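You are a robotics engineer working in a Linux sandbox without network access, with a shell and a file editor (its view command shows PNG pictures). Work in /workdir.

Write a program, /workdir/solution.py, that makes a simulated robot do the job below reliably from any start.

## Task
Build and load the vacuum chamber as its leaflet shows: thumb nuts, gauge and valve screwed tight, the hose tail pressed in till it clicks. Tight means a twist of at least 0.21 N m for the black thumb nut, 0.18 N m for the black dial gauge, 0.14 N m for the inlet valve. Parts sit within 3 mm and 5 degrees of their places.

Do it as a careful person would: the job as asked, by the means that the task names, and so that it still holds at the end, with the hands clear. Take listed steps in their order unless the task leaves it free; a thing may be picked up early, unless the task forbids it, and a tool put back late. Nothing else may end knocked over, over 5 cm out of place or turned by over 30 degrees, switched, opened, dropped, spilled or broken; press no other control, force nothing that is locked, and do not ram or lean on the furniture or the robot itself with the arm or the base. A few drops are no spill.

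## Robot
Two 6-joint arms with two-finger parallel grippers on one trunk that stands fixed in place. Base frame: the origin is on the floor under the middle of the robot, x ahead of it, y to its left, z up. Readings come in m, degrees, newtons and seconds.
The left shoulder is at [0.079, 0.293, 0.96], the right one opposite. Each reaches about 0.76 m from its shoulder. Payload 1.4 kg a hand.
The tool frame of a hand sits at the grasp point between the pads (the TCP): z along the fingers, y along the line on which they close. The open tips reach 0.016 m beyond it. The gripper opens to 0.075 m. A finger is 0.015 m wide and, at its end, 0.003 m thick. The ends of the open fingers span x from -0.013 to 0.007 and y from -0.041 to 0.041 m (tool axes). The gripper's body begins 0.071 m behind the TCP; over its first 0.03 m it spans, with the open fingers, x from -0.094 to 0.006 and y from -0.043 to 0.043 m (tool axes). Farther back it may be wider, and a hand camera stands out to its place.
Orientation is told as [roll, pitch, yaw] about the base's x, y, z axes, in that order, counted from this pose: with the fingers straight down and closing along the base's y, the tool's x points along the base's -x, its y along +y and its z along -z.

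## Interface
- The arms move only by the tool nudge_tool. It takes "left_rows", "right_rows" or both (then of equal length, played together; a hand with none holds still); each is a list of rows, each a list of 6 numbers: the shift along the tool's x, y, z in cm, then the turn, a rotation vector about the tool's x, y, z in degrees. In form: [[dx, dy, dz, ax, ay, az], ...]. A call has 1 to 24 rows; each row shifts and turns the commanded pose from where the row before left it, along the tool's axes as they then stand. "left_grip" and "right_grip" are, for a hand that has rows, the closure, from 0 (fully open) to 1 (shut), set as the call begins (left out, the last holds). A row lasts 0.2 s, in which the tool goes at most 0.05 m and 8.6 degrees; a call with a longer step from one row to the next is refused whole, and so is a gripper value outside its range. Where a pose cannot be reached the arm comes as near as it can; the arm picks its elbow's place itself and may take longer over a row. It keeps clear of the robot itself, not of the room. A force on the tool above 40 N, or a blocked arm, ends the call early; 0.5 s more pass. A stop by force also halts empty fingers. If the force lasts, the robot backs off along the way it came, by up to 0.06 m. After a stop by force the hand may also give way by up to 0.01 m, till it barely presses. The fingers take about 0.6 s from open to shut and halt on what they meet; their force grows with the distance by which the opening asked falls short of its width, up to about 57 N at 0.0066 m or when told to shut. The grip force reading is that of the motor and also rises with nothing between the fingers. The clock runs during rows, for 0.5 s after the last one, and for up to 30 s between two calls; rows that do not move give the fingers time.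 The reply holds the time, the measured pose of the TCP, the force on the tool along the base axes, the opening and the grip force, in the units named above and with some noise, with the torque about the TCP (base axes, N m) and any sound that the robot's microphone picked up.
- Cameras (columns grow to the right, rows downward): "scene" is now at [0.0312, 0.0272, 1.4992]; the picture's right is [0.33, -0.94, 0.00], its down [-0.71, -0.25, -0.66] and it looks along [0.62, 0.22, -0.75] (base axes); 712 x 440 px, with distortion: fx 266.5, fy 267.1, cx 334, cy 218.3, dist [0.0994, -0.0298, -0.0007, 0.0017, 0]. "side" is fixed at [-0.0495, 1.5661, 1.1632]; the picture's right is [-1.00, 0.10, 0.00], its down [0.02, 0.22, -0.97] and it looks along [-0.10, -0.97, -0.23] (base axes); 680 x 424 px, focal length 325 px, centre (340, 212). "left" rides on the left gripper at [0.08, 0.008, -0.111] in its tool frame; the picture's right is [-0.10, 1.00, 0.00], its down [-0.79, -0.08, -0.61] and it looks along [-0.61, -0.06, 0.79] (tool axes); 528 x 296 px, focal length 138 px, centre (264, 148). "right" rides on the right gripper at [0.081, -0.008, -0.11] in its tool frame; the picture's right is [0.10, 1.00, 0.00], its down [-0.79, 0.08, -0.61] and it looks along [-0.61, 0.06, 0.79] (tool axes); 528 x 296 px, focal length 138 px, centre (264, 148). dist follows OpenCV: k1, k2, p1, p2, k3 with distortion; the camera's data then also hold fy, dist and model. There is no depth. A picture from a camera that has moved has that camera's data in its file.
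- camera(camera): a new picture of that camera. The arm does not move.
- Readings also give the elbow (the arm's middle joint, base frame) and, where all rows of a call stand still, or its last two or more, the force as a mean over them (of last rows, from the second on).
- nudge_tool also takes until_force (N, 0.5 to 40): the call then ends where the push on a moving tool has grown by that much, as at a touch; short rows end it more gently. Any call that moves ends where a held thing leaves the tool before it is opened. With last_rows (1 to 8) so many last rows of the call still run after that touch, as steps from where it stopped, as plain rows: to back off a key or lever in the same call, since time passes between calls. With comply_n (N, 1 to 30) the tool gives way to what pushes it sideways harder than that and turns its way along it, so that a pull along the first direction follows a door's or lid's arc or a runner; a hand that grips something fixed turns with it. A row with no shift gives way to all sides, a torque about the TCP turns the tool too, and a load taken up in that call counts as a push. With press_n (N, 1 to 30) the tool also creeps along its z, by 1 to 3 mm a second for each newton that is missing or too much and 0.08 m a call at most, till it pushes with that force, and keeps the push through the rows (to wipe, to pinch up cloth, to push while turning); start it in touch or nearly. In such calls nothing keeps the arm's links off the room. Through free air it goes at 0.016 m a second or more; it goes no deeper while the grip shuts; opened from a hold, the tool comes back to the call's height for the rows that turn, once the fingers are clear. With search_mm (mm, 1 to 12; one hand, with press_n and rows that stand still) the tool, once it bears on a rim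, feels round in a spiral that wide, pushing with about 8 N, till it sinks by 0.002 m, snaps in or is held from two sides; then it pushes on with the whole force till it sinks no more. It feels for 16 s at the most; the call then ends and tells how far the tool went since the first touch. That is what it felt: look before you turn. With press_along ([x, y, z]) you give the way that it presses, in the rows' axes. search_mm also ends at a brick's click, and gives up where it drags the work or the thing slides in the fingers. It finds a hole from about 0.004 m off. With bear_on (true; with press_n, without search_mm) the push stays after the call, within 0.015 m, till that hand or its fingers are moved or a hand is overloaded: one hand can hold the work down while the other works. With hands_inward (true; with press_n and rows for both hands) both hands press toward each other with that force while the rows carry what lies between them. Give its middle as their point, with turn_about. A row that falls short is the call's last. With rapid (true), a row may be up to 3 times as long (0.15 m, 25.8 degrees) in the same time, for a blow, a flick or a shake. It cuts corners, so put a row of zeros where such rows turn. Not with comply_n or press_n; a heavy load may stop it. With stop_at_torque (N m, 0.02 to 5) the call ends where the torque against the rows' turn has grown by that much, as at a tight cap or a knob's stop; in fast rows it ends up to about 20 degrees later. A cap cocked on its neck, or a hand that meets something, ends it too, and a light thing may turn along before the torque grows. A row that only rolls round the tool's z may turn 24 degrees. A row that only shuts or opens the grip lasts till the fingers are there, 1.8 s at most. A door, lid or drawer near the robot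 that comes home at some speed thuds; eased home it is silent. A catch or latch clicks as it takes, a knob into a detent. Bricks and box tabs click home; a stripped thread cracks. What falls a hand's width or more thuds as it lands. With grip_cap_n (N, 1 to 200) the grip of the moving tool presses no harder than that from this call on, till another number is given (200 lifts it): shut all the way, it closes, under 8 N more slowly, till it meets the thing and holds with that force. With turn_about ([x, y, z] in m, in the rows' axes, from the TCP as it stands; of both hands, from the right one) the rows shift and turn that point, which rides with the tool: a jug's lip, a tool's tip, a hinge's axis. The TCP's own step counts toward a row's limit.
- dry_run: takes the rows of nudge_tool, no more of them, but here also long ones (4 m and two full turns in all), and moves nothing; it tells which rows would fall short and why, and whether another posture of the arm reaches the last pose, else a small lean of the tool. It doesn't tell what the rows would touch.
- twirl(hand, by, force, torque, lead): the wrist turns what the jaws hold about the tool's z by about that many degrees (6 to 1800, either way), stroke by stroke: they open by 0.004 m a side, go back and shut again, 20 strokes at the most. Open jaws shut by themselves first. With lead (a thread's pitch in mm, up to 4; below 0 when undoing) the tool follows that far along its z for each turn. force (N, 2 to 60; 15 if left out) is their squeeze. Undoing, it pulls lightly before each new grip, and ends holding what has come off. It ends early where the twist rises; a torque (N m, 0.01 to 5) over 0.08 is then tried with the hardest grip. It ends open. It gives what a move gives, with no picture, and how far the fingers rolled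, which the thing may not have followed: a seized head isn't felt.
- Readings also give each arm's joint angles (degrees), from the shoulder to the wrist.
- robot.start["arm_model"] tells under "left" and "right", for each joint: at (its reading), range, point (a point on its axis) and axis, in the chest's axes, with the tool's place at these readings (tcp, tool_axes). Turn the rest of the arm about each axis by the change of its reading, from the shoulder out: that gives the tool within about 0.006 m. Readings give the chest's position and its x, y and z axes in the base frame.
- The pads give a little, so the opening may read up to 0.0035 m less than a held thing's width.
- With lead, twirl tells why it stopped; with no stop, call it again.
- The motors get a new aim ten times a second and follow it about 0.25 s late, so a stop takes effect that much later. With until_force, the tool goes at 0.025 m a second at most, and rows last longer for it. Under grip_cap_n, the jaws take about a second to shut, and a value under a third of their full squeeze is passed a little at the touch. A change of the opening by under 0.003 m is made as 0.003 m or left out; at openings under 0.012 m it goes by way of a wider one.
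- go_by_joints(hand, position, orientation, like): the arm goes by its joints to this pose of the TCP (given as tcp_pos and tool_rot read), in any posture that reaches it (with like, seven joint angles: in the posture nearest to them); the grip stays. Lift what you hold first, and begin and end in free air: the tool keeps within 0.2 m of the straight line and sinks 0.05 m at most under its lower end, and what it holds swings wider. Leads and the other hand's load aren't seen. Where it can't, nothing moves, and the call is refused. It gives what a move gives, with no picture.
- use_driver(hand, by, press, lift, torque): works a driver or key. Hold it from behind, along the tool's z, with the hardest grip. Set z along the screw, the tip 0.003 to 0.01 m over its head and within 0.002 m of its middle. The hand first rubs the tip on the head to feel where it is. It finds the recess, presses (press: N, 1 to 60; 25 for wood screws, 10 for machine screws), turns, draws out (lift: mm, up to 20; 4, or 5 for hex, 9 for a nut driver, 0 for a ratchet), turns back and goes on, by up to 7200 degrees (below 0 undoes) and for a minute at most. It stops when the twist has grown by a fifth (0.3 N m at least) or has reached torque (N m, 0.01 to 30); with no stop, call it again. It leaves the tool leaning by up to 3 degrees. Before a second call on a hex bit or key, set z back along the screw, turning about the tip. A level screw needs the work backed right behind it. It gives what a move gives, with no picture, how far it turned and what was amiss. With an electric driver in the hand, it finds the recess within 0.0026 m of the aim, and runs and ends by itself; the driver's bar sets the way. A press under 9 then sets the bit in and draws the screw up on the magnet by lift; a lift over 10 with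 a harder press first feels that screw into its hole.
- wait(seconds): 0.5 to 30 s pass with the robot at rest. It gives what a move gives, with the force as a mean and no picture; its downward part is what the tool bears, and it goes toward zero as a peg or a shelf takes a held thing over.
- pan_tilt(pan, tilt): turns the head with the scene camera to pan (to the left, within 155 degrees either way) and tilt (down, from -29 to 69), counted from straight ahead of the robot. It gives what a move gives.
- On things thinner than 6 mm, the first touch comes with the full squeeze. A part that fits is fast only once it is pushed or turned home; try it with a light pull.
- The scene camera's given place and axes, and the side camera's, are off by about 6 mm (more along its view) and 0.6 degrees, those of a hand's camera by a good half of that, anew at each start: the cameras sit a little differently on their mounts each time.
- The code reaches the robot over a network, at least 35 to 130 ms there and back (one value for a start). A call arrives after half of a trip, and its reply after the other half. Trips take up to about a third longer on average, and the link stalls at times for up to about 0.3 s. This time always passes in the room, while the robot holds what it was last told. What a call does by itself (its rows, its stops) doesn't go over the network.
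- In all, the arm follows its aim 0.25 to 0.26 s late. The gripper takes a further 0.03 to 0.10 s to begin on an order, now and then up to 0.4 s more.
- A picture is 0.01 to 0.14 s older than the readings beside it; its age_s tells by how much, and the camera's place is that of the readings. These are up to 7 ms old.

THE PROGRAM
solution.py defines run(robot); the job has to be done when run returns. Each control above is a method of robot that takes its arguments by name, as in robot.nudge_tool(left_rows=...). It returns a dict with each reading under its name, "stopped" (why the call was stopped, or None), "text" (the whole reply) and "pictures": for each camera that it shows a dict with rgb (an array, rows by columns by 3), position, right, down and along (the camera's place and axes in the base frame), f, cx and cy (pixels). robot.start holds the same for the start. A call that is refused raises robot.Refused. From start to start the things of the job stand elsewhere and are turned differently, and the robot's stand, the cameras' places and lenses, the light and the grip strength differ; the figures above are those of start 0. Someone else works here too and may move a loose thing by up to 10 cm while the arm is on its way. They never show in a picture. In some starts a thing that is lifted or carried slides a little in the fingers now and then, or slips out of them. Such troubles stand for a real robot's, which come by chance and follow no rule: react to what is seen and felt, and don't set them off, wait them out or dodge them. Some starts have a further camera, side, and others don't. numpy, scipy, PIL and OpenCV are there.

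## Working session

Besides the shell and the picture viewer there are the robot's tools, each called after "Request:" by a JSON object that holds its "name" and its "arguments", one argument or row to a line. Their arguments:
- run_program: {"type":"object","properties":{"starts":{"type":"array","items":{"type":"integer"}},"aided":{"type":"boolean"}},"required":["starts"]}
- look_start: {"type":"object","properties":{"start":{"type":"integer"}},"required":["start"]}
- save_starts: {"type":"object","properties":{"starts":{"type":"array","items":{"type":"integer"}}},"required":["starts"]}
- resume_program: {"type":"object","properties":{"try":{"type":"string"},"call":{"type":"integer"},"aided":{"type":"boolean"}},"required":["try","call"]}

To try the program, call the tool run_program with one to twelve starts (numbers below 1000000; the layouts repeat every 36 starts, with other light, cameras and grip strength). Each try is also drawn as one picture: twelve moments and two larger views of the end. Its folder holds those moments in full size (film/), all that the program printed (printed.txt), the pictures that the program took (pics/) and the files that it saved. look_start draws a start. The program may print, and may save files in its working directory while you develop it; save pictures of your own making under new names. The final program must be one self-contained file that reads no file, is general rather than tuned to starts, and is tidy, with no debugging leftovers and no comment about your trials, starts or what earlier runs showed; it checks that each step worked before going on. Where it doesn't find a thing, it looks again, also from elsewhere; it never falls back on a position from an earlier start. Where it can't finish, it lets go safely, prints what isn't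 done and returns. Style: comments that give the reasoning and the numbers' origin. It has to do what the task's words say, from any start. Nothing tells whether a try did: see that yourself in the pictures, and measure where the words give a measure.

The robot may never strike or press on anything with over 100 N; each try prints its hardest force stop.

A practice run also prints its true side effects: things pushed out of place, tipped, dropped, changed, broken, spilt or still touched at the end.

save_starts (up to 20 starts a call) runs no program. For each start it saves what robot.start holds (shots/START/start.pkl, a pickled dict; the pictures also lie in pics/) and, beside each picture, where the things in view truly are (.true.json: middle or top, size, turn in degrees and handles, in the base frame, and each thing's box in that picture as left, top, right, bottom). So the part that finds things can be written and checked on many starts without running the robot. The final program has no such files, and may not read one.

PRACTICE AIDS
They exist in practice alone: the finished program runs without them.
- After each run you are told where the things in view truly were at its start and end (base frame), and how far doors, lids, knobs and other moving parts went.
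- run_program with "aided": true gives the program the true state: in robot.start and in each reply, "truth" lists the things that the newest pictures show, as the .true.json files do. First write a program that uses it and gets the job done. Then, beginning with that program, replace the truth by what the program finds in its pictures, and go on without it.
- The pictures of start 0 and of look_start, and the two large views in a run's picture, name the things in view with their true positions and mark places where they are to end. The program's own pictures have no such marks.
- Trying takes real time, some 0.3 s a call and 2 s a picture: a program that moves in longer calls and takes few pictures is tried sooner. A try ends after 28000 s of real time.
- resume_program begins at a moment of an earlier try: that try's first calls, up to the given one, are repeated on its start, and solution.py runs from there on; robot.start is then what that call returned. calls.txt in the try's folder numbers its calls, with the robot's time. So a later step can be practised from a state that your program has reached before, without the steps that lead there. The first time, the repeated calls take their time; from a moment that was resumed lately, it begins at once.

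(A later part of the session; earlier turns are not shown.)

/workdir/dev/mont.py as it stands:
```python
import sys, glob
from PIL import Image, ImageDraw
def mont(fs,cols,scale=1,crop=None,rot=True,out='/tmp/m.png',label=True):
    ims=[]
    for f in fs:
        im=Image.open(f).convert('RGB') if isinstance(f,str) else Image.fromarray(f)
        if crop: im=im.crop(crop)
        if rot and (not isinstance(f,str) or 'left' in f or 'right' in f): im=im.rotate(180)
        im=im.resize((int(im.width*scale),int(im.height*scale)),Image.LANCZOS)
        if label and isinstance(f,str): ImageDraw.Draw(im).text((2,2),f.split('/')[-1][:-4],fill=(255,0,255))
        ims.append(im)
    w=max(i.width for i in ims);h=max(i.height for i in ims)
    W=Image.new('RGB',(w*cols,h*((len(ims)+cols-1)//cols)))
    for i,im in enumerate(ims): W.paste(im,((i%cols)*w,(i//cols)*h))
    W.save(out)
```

View /tmp/m2.png

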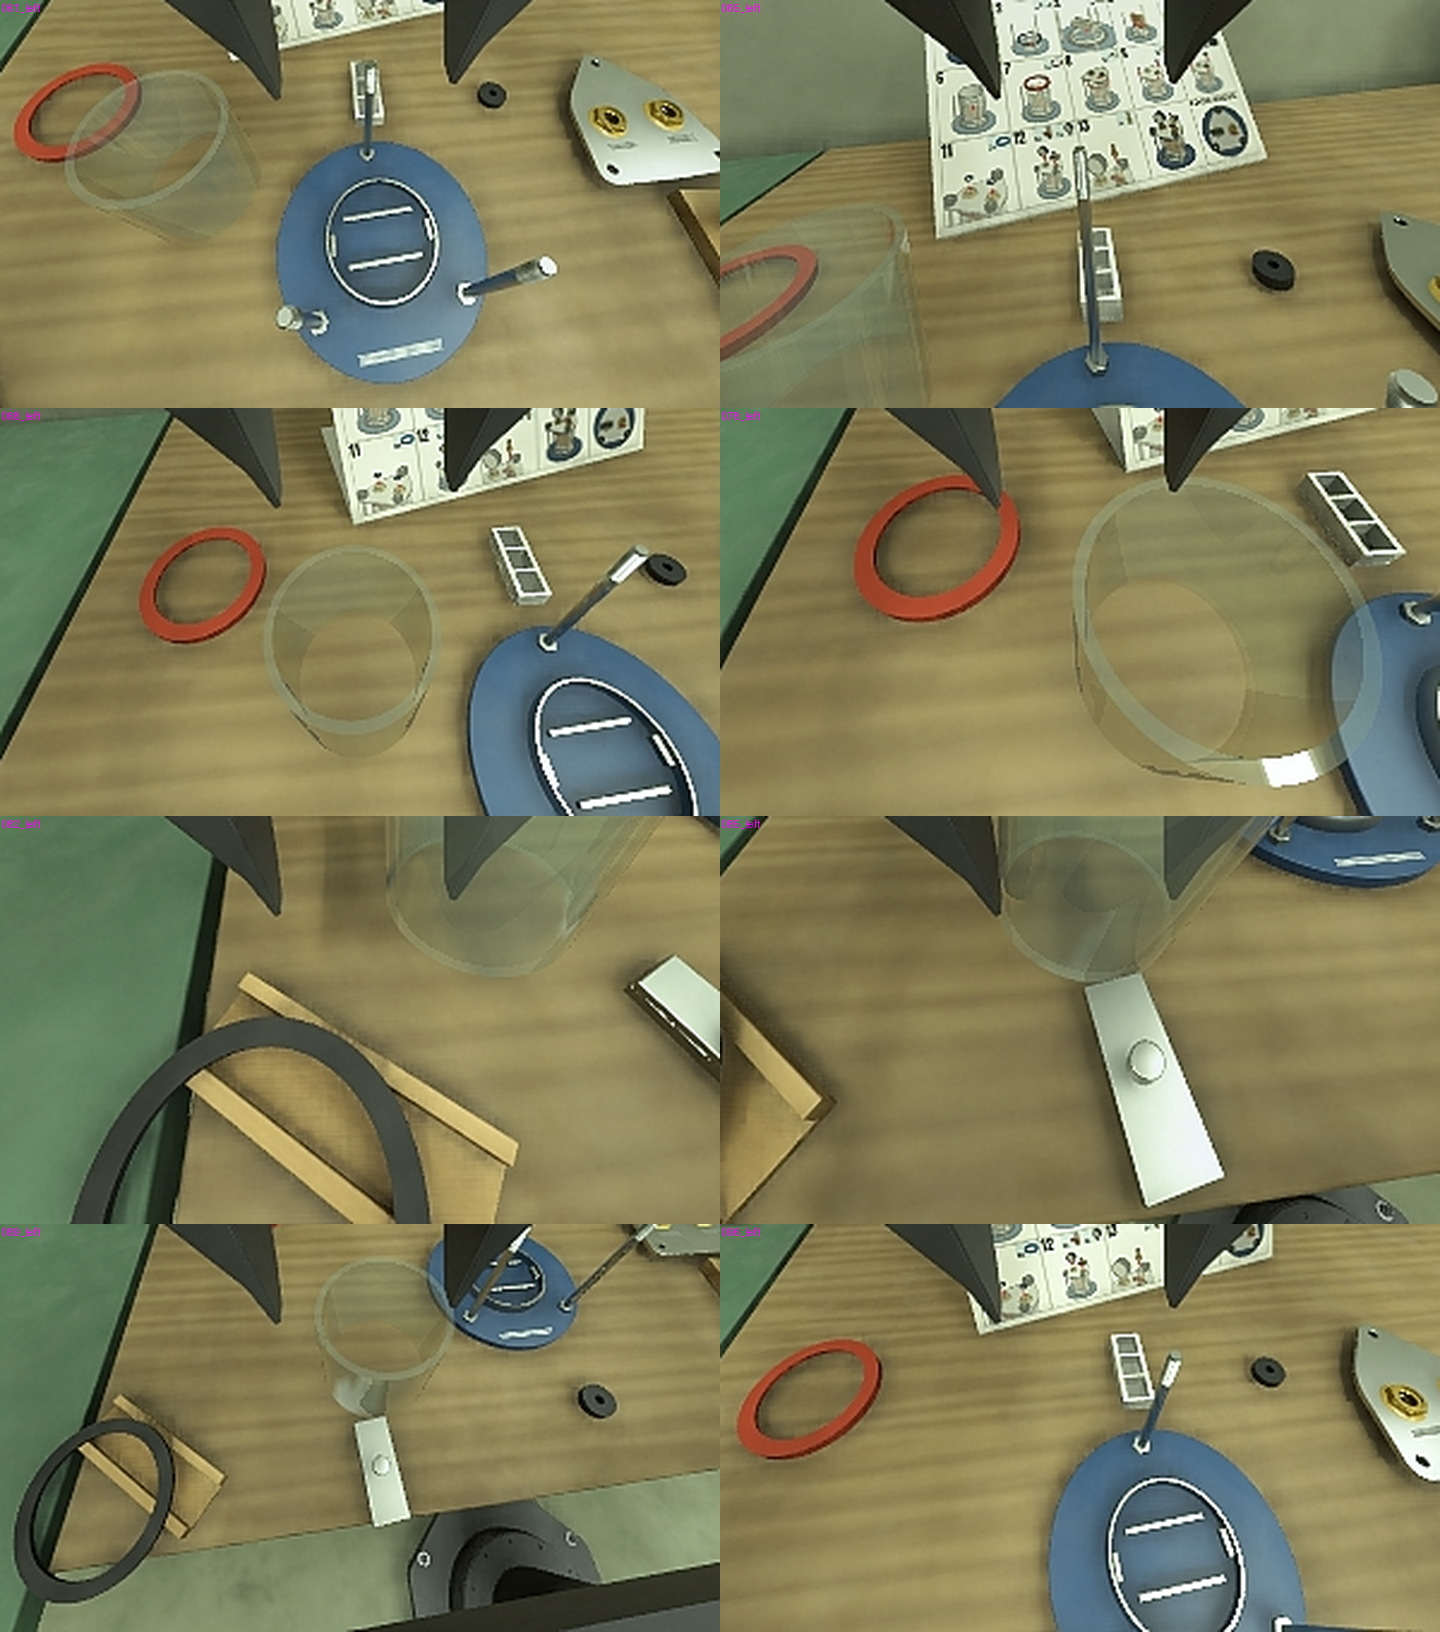

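```bash
cd /workdir; python3 -c "
import json, glob, numpy as np
for s in range(12):
    T={}
    for f in glob.glob(f'shots/{s}/pics/*.true.json'):
        for t in json.load(open(f))['things']:
            T.setdefault(t['name'],{})[tuple(t['centre'])]=t
    o=f'{s:2d} '
    for n in ('chamber base','chamber lid','clear chamber tube','red rim gasket','flat black gasket','white blank cradle','steel sinker weight','wide steel washer','black thumb nut'):
        if n in T:
            t=T[n][sorted(T[n],key=lambda c:-c[1])[0]]; o+=f\"{n.split()[-1][:4]} {t['centre'][0]:.2f},{t['centre'][1]:.2f},{t['yaw']:.0f} \"
    print(o, T['chamber base'][list(T['chamber base'])[0]]['foot_top_z'], len(glob.glob(f'shots/{s}/pics/*side.png')), [n for n in T if 'gauge' in n or 'valve' in n or 'hose' in n])
"
```

```text
 0 base 0.52,0.11,-83 lid 0.62,-0.10,-80 tube 0.61,0.30,98 gask 0.68,0.48,-173 gask 0.46,0.46,-86 crad 0.50,0.26,-155 weig 0.40,0.31,-95 wash 0.36,-0.08,-82 nut 0.34,0.35,45  [0.74, 0.9] 1 []
 1 base 0.43,0.15,-89 lid 0.51,-0.14,-91 tube 0.50,0.31,-91 gask 0.60,0.46,88 gask 0.33,0.48,-85 crad 0.57,0.14,177 weig 0.28,0.34,21 wash 0.32,-0.07,-95 nut 0.55,-0.00,-97  [0.74, 0.9] 1 []
 2 base 0.62,0.12,-177 lid 0.68,-0.11,-86 tube 0.68,0.31,-98 gask 0.70,0.45,88 gask 0.52,0.48,-107 crad 0.52,0.28,105 weig 0.46,0.15,69 wash 0.45,-0.06,-83 nut 0.54,0.37,170  [0.74, 0.9] 1 []
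 3 base 0.62,0.03,-93 lid 0.65,-0.24,-96 tube 0.58,0.21,100 gask 0.67,0.37,175 gask 0.49,0.37,-104 crad 0.46,0.18,-103 weig 0.39,0.15,111 wash 0.46,-0.17,-91 nut 0.45,0.06,28  [0.74, 0.9] 1 []
 4 base 0.48,0.07,-90 lid 0.57,-0.18,-88 tube 0.58,0.28,72 gask 0.62,0.46,112 gask 0.37,0.43,-88 crad 0.42,0.22,128 weig 0.33,0.15,0 wash 0.37,-0.09,-91 nut 0.40,0.30,62  [0.74, 0.9] 1 []
 5 base 0.51,0.02,-92 lid 0.62,-0.25,-98 tube 0.59,0.20,96 gask 0.64,0.37,-82 gask 0.39,0.37,-90 crad 0.36,0.10,-137 weig 0.45,0.23,-56 wash 0.39,-0.16,-90 nut 0.37,-0.01,-35  [0.74, 0.9] 1 []
 6 base 0.55,0.06,-88 lid 0.62,-0.19,-108 tube 0.64,0.23,91 gask 0.70,0.38,-173 gask 0.43,0.41,-75 crad 0.53,0.25,71 weig 0.36,0.28,-99 wash 0.38,-0.15,-84 nut 0.41,0.17,133  [0.74, 0.9] 1 []
 7 base 0.58,0.13,-92 lid 0.67,-0.13,-79 tube 0.66,0.34,-90 gask 0.66,0.49,76 gask 0.49,0.46,-96 crad 0.51,0.28,34 weig 0.43,0.28,106 wash 0.41,-0.10,-84 nut 0.43,0.15,-154  [0.74, 0.9] 1 []
 8 base 0.58,0.09,-90 lid 0.65,-0.16,-61 tube 0.67,0.27,-135 gask 0.68,0.47,17 gask 0.45,0.41,-94 crad 0.53,0.29,-94 weig 0.43,0.24,47 wash 0.43,-0.07,-89 nut 0.72,0.07,-62  [0.74, 0.9] 1 []
 9 base 0.49,0.12,-94 lid 0.56,-0.08,-72 tube 0.55,0.37,-94 gask 0.58,0.51,89 gask 0.39,0.50,-85 crad 0.33,0.35,-17 weig 0.32,0.25,-106 wash 0.30,-0.08,-84 nut 0.39,0.28,-132  [0.74, 0.9] 1 []
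10 base 0.56,0.10,-1 lid 0.61,-0.16,-104 tube 0.62,0.32,-95 gask 0.67,0.47,79 gask 0.40,0.40,-101 crad 0.51,0.43,101 weig 0.48,0.28,7 wash 0.36,-0.08,-79 nut 0.38,0.16,94  [0.74, 0.9] 1 []
11 base 0.56,0.03,93 lid 0.56,-0.20,-87 tube 0.56,0.22,-92 gask 0.63,0.40,-54 gask 0.42,0.40,-125 crad 0.38,0.21,-42 weig 0.40,-0.03,-5 wash 0.35,-0.14,-99 nut 0.34,0.05,124  [0.74, 0.9] 1 []
```

```bash
cd /workdir; cat > dev/kin0.py <<'EOF'
import numpy as np, pickle
from scipy.spatial.transform import Rotation as Rot
np.set_printoptions(precision=4,suppress=True,linewidth=160)
R0=np.diag([-1.,1,-1])
def rpy2R(r): return Rot.from_euler('xyz',r,degrees=True).as_matrix()@R0
IDX=[0,1,3,4,5,6]
def zero_model(m):
    P=np.array(m['point'])[IDX].copy(); A=np.array(m['axis'])[IDX].copy(); q=np.radians(np.array(m['at'])[IDX])
    t=np.array(m['tcp']); R=np.array(m['tool_axes']).T
    ref=np.radians([0,0,90,90,90,0])
    for j in range(5,-1,-1):
        Q=Rot.from_rotvec(A[j]/np.linalg.norm(A[j])*(ref[j]-q[j])).as_matrix()
        for k in range(j+1,6): P[k]=P[j]+Q@(P[k]-P[j]); A[k]=Q@A[k]
        t=P[j]+Q@(t-P[j]); R=Q@R
    return P,A,t,R
if __name__=='__main__':
  for s in (0,1,2,5):
    d=pickle.load(open(f'shots/{s}/start.pkl','rb'))
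    for h in ('left','right'):
        P,A,t,R=zero_model(d['arm_model'][h])
        if s==0: print(P);print(A)
        print(s,h,t,Rot.from_matrix(R@R0.T).as_euler('xyz',degrees=True),d['chest position'],np.array(d[h+'_tcp_pos'])-d['arm_model'][h]['tcp'])
    for c in ('left','right'):
        p=d['pictures'][c]; R=rpy2R(d[c+'_tool_rot']); print('   ',c,R.T@(p['position']-d[c+'_tcp_pos']),R.T@p['along'],R.T@p['right'],p['f'],p['cx'],p['cy'],p['rgb'].shape, p.get('dist'))
    p=d['pictures']['scene']; print('   ',p['position'],p['f'],p['cx'],p['cy'],p['rgb'].shape,p.get('dist'),d['head pan, tilt'])
EOF
python3 dev/kin0.py
```

```text
[[ 0.06    0.3    -0.0409]
 [ 0.08    0.3     0.    ]
 [ 0.08    0.3     0.264 ]
 [ 0.325   0.3     0.324 ]
 [ 0.3645  0.3     0.25  ]
 [ 0.3251  0.3     0.2147]]
[[ 0.      0.     -1.    ]
 [ 0.      1.0001  0.    ]
 [ 0.      1.0001  0.    ]
 [ 0.      1.0001 -0.    ]
 [ 1.      0.      0.    ]
 [-0.      0.0001  1.    ]]
0 left [0.281  0.3    0.0837] [-0.0021 -0.0022  0.0044] [0.0002, -0.0001, 0.9601] [-0.0002  0.0001  0.96  ]
[[ 0.06   -0.3    -0.0409]
 [ 0.08   -0.3     0.    ]
 [ 0.08   -0.3     0.264 ]
 [ 0.325  -0.2999  0.324 ]
 [ 0.3646 -0.3     0.25  ]
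 [ 0.325  -0.3     0.2147]]
[[ 0.      0.      1.    ]
 [ 0.      1.      0.    ]
 [ 0.      1.      0.    ]
 [ 0.      1.      0.    ]
 [-1.     -0.     -0.    ]
 [-0.      0.0001 -1.    ]]
0 right [ 0.2809 -0.3     0.0837] [ 0.004   0.0014 -0.0023] [0.0002, -0.0001, 0.9601] [0.0003 0.0001 0.9601]
    left [ 0.0807  0.0085 -0.1105] [-0.6088 -0.0606  0.791 ] [-0.0981  0.9952  0.0005] 137.8 264.0 148.0 (296, 528, 3) None
    right [ 0.0818 -0.0089 -0.1098] [-0.6099  0.0595  0.7902] [0.0974 0.9953 0.0002] 137.8 264.0 148.0 (296, 528, 3) None
    [0.0312 0.0272 1.4992] 266.5 334.0 218.3 (440, 712, 3) [ 0.0994 -0.0298 -0.0007  0.0017  0.    ] [19.4, 48.9]
1 left [0.281  0.3    0.0836] [-0.0001 -0.0001  0.0051] [-0.0, -0.0001, 0.9599] [ 0.0003 -0.0001  0.9598]
1 right [ 0.2809 -0.3     0.0837] [-0.0016  0.0071  0.0042] [-0.0, -0.0001, 0.9599] [0.     0.     0.9598]
    left [ 0.0812  0.0085 -0.111 ] [-0.6085 -0.0607  0.7912] [-0.0972  0.9953  0.0017] 137.8 264.0 148.0 (296, 528, 3) None
    right [ 0.081  -0.0089 -0.1108] [-0.609   0.0584  0.791 ] [0.0966 0.9954 0.0008] 137.8 264.0 148.0 (296, 528, 3) None
    [0.0202 0.0116 1.4823] 347.8 334.0 218.3 (440, 712, 3) [ 0.0994 -0.0298 -0.0007  0.0017  0.    ] [10.0, 61.8]
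2 left [0.281  0.3001 0.0837] [ 0.0011 -0.0122  0.0004] [-0.0001, 0.0, 0.96] [-0.0001  0.0001  0.96  ]
2 right [ 0.2809 -0.2999  0.0837] [ 0.0034  0.0031 -0.0035] [-0.0001, 0.0, 0.96] [0.0003 0.0002 0.96  ]
    left [ 0.0812  0.0083 -0.1104] [-0.6105 -0.0609  0.7897] [-0.099   0.9951  0.0002] 137.8 264.0 148.0 (296, 528, 3) None
    right [ 0.081  -0.0089 -0.1108] [-0.6106  0.059   0.7898] [0.0964 0.9954 0.0001] 137.8 264.0 148.0 (296, 528, 3) None
    [ 0.0265 -0.0004  1.4874] 308.8 334.0 218.3 (440, 712, 3) [ 0.0994 -0.0298 -0.0007  0.0017  0.    ] [-0.4, 57.6]
5 left [0.281  0.3001 0.0837] [ 0.003  -0.0005  0.0059] [-0.0001, 0.0, 0.9601] [-0.0001  0.0001  0.96  ]
5 right [ 0.281  -0.3     0.0837] [ 0.003   0.0034 -0.001 ] [-0.0001, 0.0, 0.9601] [0.0004 0.0002 0.9599]
    left [ 0.0812  0.0083 -0.1103] [-0.6095 -0.06    0.7906] [-0.0979  0.9952  0.0001] 137.8 264.0 148.0 (296, 528, 3) None
    right [ 0.0813 -0.0089 -0.1106] [-0.6087  0.0589  0.7912] [0.0963 0.9954 0.    ] 137.8 264.0 148.0 (296, 528, 3) None
    [0.0272 0.0046 1.4884] 346.4 334.0 218.3 (440, 712, 3) [ 0.0994 -0.0298 -0.0007  0.0017  0.    ] [3.6, 56.9]
```

```bash
cd /workdir; df -h . | tail -1; cat > dev/base1.py <<'EOF'
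import numpy as np, pickle, json, time
from scipy.spatial.transform import Rotation as Rot
np.set_printoptions(precision=4,suppress=True,linewidth=160)
R0=np.diag([-1.,1,-1])
def rpy2R(r): return Rot.from_euler('xyz',r,degrees=True).as_matrix()@R0
def R2rpy(R): return Rot.from_matrix(R@R0.T).as_euler('xyz',degrees=True)
def rv2R(v):
    t=np.sqrt(v@v)
    if t<1e-12: return np.eye(3)
    K=np.array([[0,-v[2],v[1]],[v[2],0,-v[0]],[-v[1],v[0],0]])/t
    return np.eye(3)+np.sin(t)*K+(1-np.cos(t))*K@K
def R2rv(R): return Rot.from_matrix(R).as_rotvec()
IDX=[0,1,3,4,5,6]
LO=np.radians([-148,-88,2,-88,2,-118]); HI=np.radians([173,118,175,88,178,118])
QREF=np.radians([0,0,90,90,90,0])
class Kin:
    def __init__(s,h):
        g=1 if h=='left' else -1
        s.P=np.array([[.06,.3*g,.9191],[.08,.3*g,.96],[.08,.3*g,1.224],[.325,.3*g,1.284],[.3645,.3*g,1.21],[.325,.3*g,1.1747]])
        s.A=np.array([[0,0,-g],[0,1,0],[0,1,0],[0,1,0],[g,0,0],[0,0,g]],float)
        s.t=np.array([.281,.3*g,1.0437]); s.g=g
    def fk(s,q,jac=False):
        R=np.eye(3);t=np.zeros(3);ps=[];as_=[]
        for j in range(6):
            ps.append(R@s.P[j]+t); as_.append(R@s.A[j])
            Q=rv2R(s.A[j]*(q[j]-QREF[j])); t=t+R@(s.P[j]-Q@s.P[j]); R=R@Q
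        p=R@s.t+t
        if not jac: return p,R@R0
        ps=np.array(ps);as_=np.array(as_)
        return p,R@R0,np.vstack([np.cross(as_,p-ps).T,as_.T]),ps
    def ik(s,p,R,q0=None):
        q=np.radians([0,25,80,70,90,0]) if q0 is None else q0.copy()
        if q0 is None: q[0]=-s.g*np.arctan2(p[1]-.3*s.g,p[0]-.06)
        for i in range(60):
            pp,RR,J,_=s.fk(q,True); e=np.r_[p-pp,0.2*R2rv(R@RR.T)]; J[3:]*=0.2
            if np.abs(e).max()<1e-6: break
            dq=J.T@np.linalg.solve(J@J.T+1e-5*np.eye(6),e); dq*=min(1,0.3/np.abs(dq).max()); q=np.clip(q+dq,LO,HI)
        return q,np.abs(e).max()
class A:
    def __init__(s,robot):
        s.r=robot; s.last={k:v for k,v in robot.start.items() if k!='pictures'}; s.log=[]; s.K={h:Kin(h) for h in ('left','right')}; s.t0=time.time()
    def pose(s,h): return np.array(s.last[h+'_tcp_pos']),rpy2R(s.last[h+'_tool_rot'])
    def q(s,h): return np.radians(np.array(s.last[h+'_joint angles'])[IDX])
    def call(s,name,**k):
        r=getattr(s.r,name)(**k)
        s.last={**s.last,**{a:b for a,b in r.items() if a!='pictures'}}
        s.log.append(dict(name=name,args=k,state=dict(s.last),pics=r.get('pictures'),wall=time.time()-s.t0))
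        return r
    def save(s): pickle.dump(s.log,open('log.pkl','wb'))
    def rows(s,p0,Ra,p1,Rb,v=0.04,w=8):
        rv=R2rv(Ra.T@Rb)
        n=int(max(1,np.ceil(np.linalg.norm(p1-p0)/v),np.ceil(np.degrees(np.linalg.norm(rv))/w)))
        out=[];R=Ra
        for i in range(n):
            out.append(list(100*R.T@(p1-p0)/n)+list(np.degrees(rv)/n)); R=R@rv2R(rv/n)
        return [[float(x) for x in r] for r in out]
    def jgo(s,h,p,R):
        q,e=s.K[h].ik(np.array(p,float),R); d=np.degrees(q)
        return s.call('go_by_joints',hand=h,position=[float(x) for x in p],orientation=[float(x) for x in R2rpy(R)],like=[float(x) for x in (d[0],d[1],0,d[2],d[3],d[4],d[5])])
EOF
cat dev/base1.py > solution.py; cat >> solution.py <<'EOF'
def run(robot):
    a=A(robot); rng=np.random.default_rng(0)
    B=np.array([t for t in robot.start['truth'] if t['name']=='chamber base'][0]['centre'])
    a.jgo('right',[0.2,-0.5,1.02],rpy2R([0,-20,-30]))
    for h in ('left','right'):
        n=0; K=a.K[h]
        while n<22:
            p=np.array([B[0]+rng.uniform(-.2,.15),B[1]+rng.uniform(-.3,.25),rng.uniform(.95,1.08)])
            R=Rot.from_euler('zyz',[rng.uniform(-100,100),-rng.uniform(0,45),rng.uniform(-70,70)],degrees=True).as_matrix()@R0
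            q,e=K.ik(p,R)
            if e>1e-4 or (q<LO+0.08).any() or (q>HI-0.08).any() or q[2]<0.3: continue
            c=p+R@[.081,0,-.11]
            if c[2]<0.97 or (p+R@[-.094,0,-.071])[2]<0.96: continue
            ok=True
            for d in ([.08,0,-.07],[-.08,0,-.07],[0,.08,-.07],[0,-.08,-.07],[0,0,.08]):
                v=R.T@(B+d-c); z=v@[-.61,0,.79]; x=v[1]/z; y=v@[-.79,0,-.61]/z
                ok&=z>0 and abs(x)<1.4 and -1.0<y<0.05
            if not ok or np.linalg.norm(B-c)>0.36: continue
            try: r=a.jgo(h,p,R)
            except robot.Refused as x: print('refused',str(x)[:80]); continue
            a.call('wait',seconds=0.5)
            a.call('camera',camera=h); n+=1
        a.jgo(h,[0.2,0.5*K.g,1.02],rpy2R([0,-20,30*K.g]))
    a.call('camera',camera='scene')
    a.save(); print('wall',time.time()-a.t0)
EOF
```

```text
/dev/vda        252G  1.4G   80G   2% /
```

Request:
{"name": "run_program", "arguments": {
  "starts": [1,5],
  "aided": true
}}

```text
start 1: the program ran to its end; ended at 127 s after 136 calls; force stops 0; side effects: none; picture: runs/006_start1/film.png
truly, at the start (base frame, m): chamber base middle [0.426, 0.148, 0.82], turned -89.0 degrees; flat black gasket middle [0.334, 0.484, 0.754], turned -85.0 degrees; red rim gasket middle [0.6, 0.456, 0.745], turned 88.0 degrees; clear chamber tube middle [0.5, 0.309, 0.795], turned -91.0 degrees; white blank cradle middle [0.575, 0.138, 0.75], turned 177.0 degrees; steel sinker weight middle [0.275, 0.343, 0.752], turned 21.0 degrees; chamber lid middle [0.511, -0.138, 0.76], turned -91.0 degrees; maple pen blank middle [0.374, -0.221, 0.785], turned -95.0 degrees; maple pen blank middle [0.37, -0.266, 0.785], turned -95.0 degrees; maple pen blank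 middle [0.366, -0.311, 0.785], turned -95.0 degrees; wide steel washer middle [0.322, -0.066, 0.767], turned -95.0 degrees; wide steel washer middle [0.317, -0.122, 0.767], turned -95.0 degrees; wide steel washer middle [0.312, -0.178, 0.767], turned -95.0 degrees; blue sealing ring middle [0.307, -0.233, 0.767], turned -95.0 degrees; blue sealing ring middle [0.302, -0.289, 0.767], turned -95.0 degrees; black thumb nut middle [0.551, -0.003, 0.747], turned -97.0 degrees
truly, at the end (base frame, m): chamber base middle [0.426, 0.148, 0.82], turned -89.0 degrees; flat black gasket middle [0.334, 0.484, 0.754], turned -85.0 degrees; red rim gasket middle [0.6, 0.456, 0.745], turned 88.0 degrees; clear chamber tube middle [0.5, 0.309, 0.795], turned -91.0 degrees; white blank cradle middle [0.575, 0.138, 0.75], turned 177.0 degrees; steel sinker weight middle [0.275, 0.343, 0.752], turned 21.0 degrees; chamber lid middle [0.511, -0.138, 0.76], turned -91.0 degrees; maple pen blank middle [0.374, -0.221, 0.785], turned -95.0 degrees; maple pen blank middle [0.37, -0.266, 0.785], turned -95.0 degrees; maple pen blank middle [0.366, -0.311, 0.785], turned -95.0 degrees; wide steel washer middle [0.322, -0.066, 0.767], turned -95.0 degrees; wide steel washer middle [0.317, -0.122, 0.767], turned -95.0 degrees; wide steel washer middle [0.312, -0.178, 0.767], turned -95.0 degrees; blue sealing ring middle [0.307, -0.233, 0.767], turned -95.0 degrees; blue sealing ring middle [0.302, -0.289, 0.767], turned -95.0 degrees; black thumb nut middle [0.551, -0.003, 0.747], turned -97.0 degrees
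wall 132.7483615875244

start 5: the program ran to its end; ended at 127 s after 136 calls; force stops 0; side effects: none; picture: runs/006_start5/film.png
truly, at the start (base frame, m): chamber base middle [0.51, 0.017, 0.82], turned -92.0 degrees; flat black gasket middle [0.39, 0.37, 0.754], turned -90.0 degrees; red rim gasket middle [0.639, 0.373, 0.745], turned -82.0 degrees; clear chamber tube middle [0.592, 0.201, 0.795], turned 96.0 degrees; white blank cradle middle [0.364, 0.099, 0.75], turned -137.0 degrees; steel sinker weight middle [0.453, 0.229, 0.752], turned -56.0 degrees; chamber lid middle [0.619, -0.25, 0.76], turned -98.0 degrees; maple pen blank middle [0.46, -0.311, 0.785], turned -90.0 degrees; maple pen blank middle [0.46, -0.356, 0.785], turned -90.0 degrees; maple pen blank middle [0.46, -0.401, 0.785], turned -90.0 degrees; wide steel washer middle [0.394, -0.161, 0.767], turned -90.0 degrees; wide steel washer middle [0.394, -0.217, 0.767], turned -90.0 degrees; wide steel washer middle [0.394, -0.273, 0.767], turned -90.0 degrees; blue sealing ring middle [0.394, -0.329, 0.767], turned -90.0 degrees; blue sealing ring middle [0.394, -0.385, 0.767], turned -90.0 degrees; black thumb nut middle [0.374, -0.005, 0.747], turned -35.0 degrees
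truly, at the end (base frame, m): chamber base middle [0.51, 0.017, 0.82], turned -92.0 degrees; flat black gasket middle [0.39, 0.37, 0.754], turned -90.0 degrees; red rim gasket middle [0.639, 0.373, 0.745], turned -82.0 degrees; clear chamber tube middle [0.592, 0.201, 0.795], turned 96.0 degrees; white blank cradle middle [0.364, 0.099, 0.75], turned -137.0 degrees; steel sinker weight middle [0.453, 0.229, 0.752], turned -56.0 degrees; chamber lid middle [0.619, -0.25, 0.76], turned -98.0 degrees; maple pen blank middle [0.46, -0.311, 0.785], turned -90.0 degrees; maple pen blank middle [0.46, -0.356, 0.785], turned -90.0 degrees; maple pen blank middle [0.46, -0.401, 0.785], turned -90.0 degrees; wide steel washer middle [0.394, -0.161, 0.767], turned -90.0 degrees; wide steel washer middle [0.394, -0.217, 0.767], turned -90.0 degrees; wide steel washer middle [0.394, -0.273, 0.767], turned -90.0 degrees; blue sealing ring middle [0.394, -0.329, 0.767], turned -90.0 degrees; blue sealing ring middle [0.394, -0.385, 0.767], turned -90.0 degrees; black thumb nut middle [0.374, -0.005, 0.747], turned -35.0 degrees
wall 130.56873035430908
```

```bash
cd /workdir; ls runs
```

```text
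002_start1
003_start1
004_start1
005_start1
006_start1
006_start5
```

```bash
cd /workdir; cat > dev/c1.py <<'EOF'
import sys; sys.path.insert(0,'dev')
from base1 import *
from mont import mont
import cv2
L=pickle.load(open('runs/006_start1/log.pkl','rb'))
E=[l for l in L if l['name']=='camera' and l['args']['camera']!='scene']
ims=[]
for l in E[0:4]+E[22:26]:
    h=l['args']['camera']; p=l['pics'][h]; im=cv2.resize(p['rgb'],None,fx=2,fy=2,interpolation=cv2.INTER_CUBIC)
    Rc=np.array([p['right'],p['down'],p['along']])
    def pr(X): v=(X-p['position'])@Rc.T; return (v[:,:2]/v[:,2:]*p['f']+[p['cx'],p['cy']])*2
    t=np.linspace(0,6.283,60)
    X=np.c_[0.426+.088*np.cos(t),.148+.088*np.sin(t),0*t+.754]
    for u in pr(X): cv2.circle(im,(int(u[0]),int(u[1])),1,(255,0,255),-1)
    for a in (1,121,241):
        a=np.radians(a); X=np.c_[np.full(20,.426+.076*np.cos(a)),np.full(20,.148+.076*np.sin(a)),np.linspace(.754,.9,20)]
        for u in pr(X): cv2.circle(im,(int(u[0]),int(u[1])),1,(255,0,0),-1)
    ims.append(im[0:360,168:888].copy())
mont(ims,2,1)
for i,l in enumerate(L):
    if l['name']=='go_by_joints' and i<30:
        h=l['args']['hand']; s=L[i+1]['state']
        print(h,np.round(1000*(np.array(s[h+'_tcp_pos'])-l['args']['position']),1),np.round(np.array(s[h+'_joint angles'])-l['args']['like'],1),np.round(np.array(l['state'][h+'_joint angles'])-l['args']['like'],1),s[h+'_mean force'])
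EOF
python3 dev/c1.py
```

```text
Traceback (most recent call last):
  File "/workdir/dev/c1.py", line 23, in <module>
    print(h,np.round(1000*(np.array(s[h+'_tcp_pos'])-l['args']['position']),1),np.round(np.array(s[h+'_joint angles'])-l['args']['like'],1),np.round(np.array(l['state'][h+'_joint angles'])-l['args']['like'],1),s[h+'_mean force'])
                                                                                                                                                                                                                  ~^^^^^^^^^^^^^^^^^
KeyError: 'right_mean force'
```

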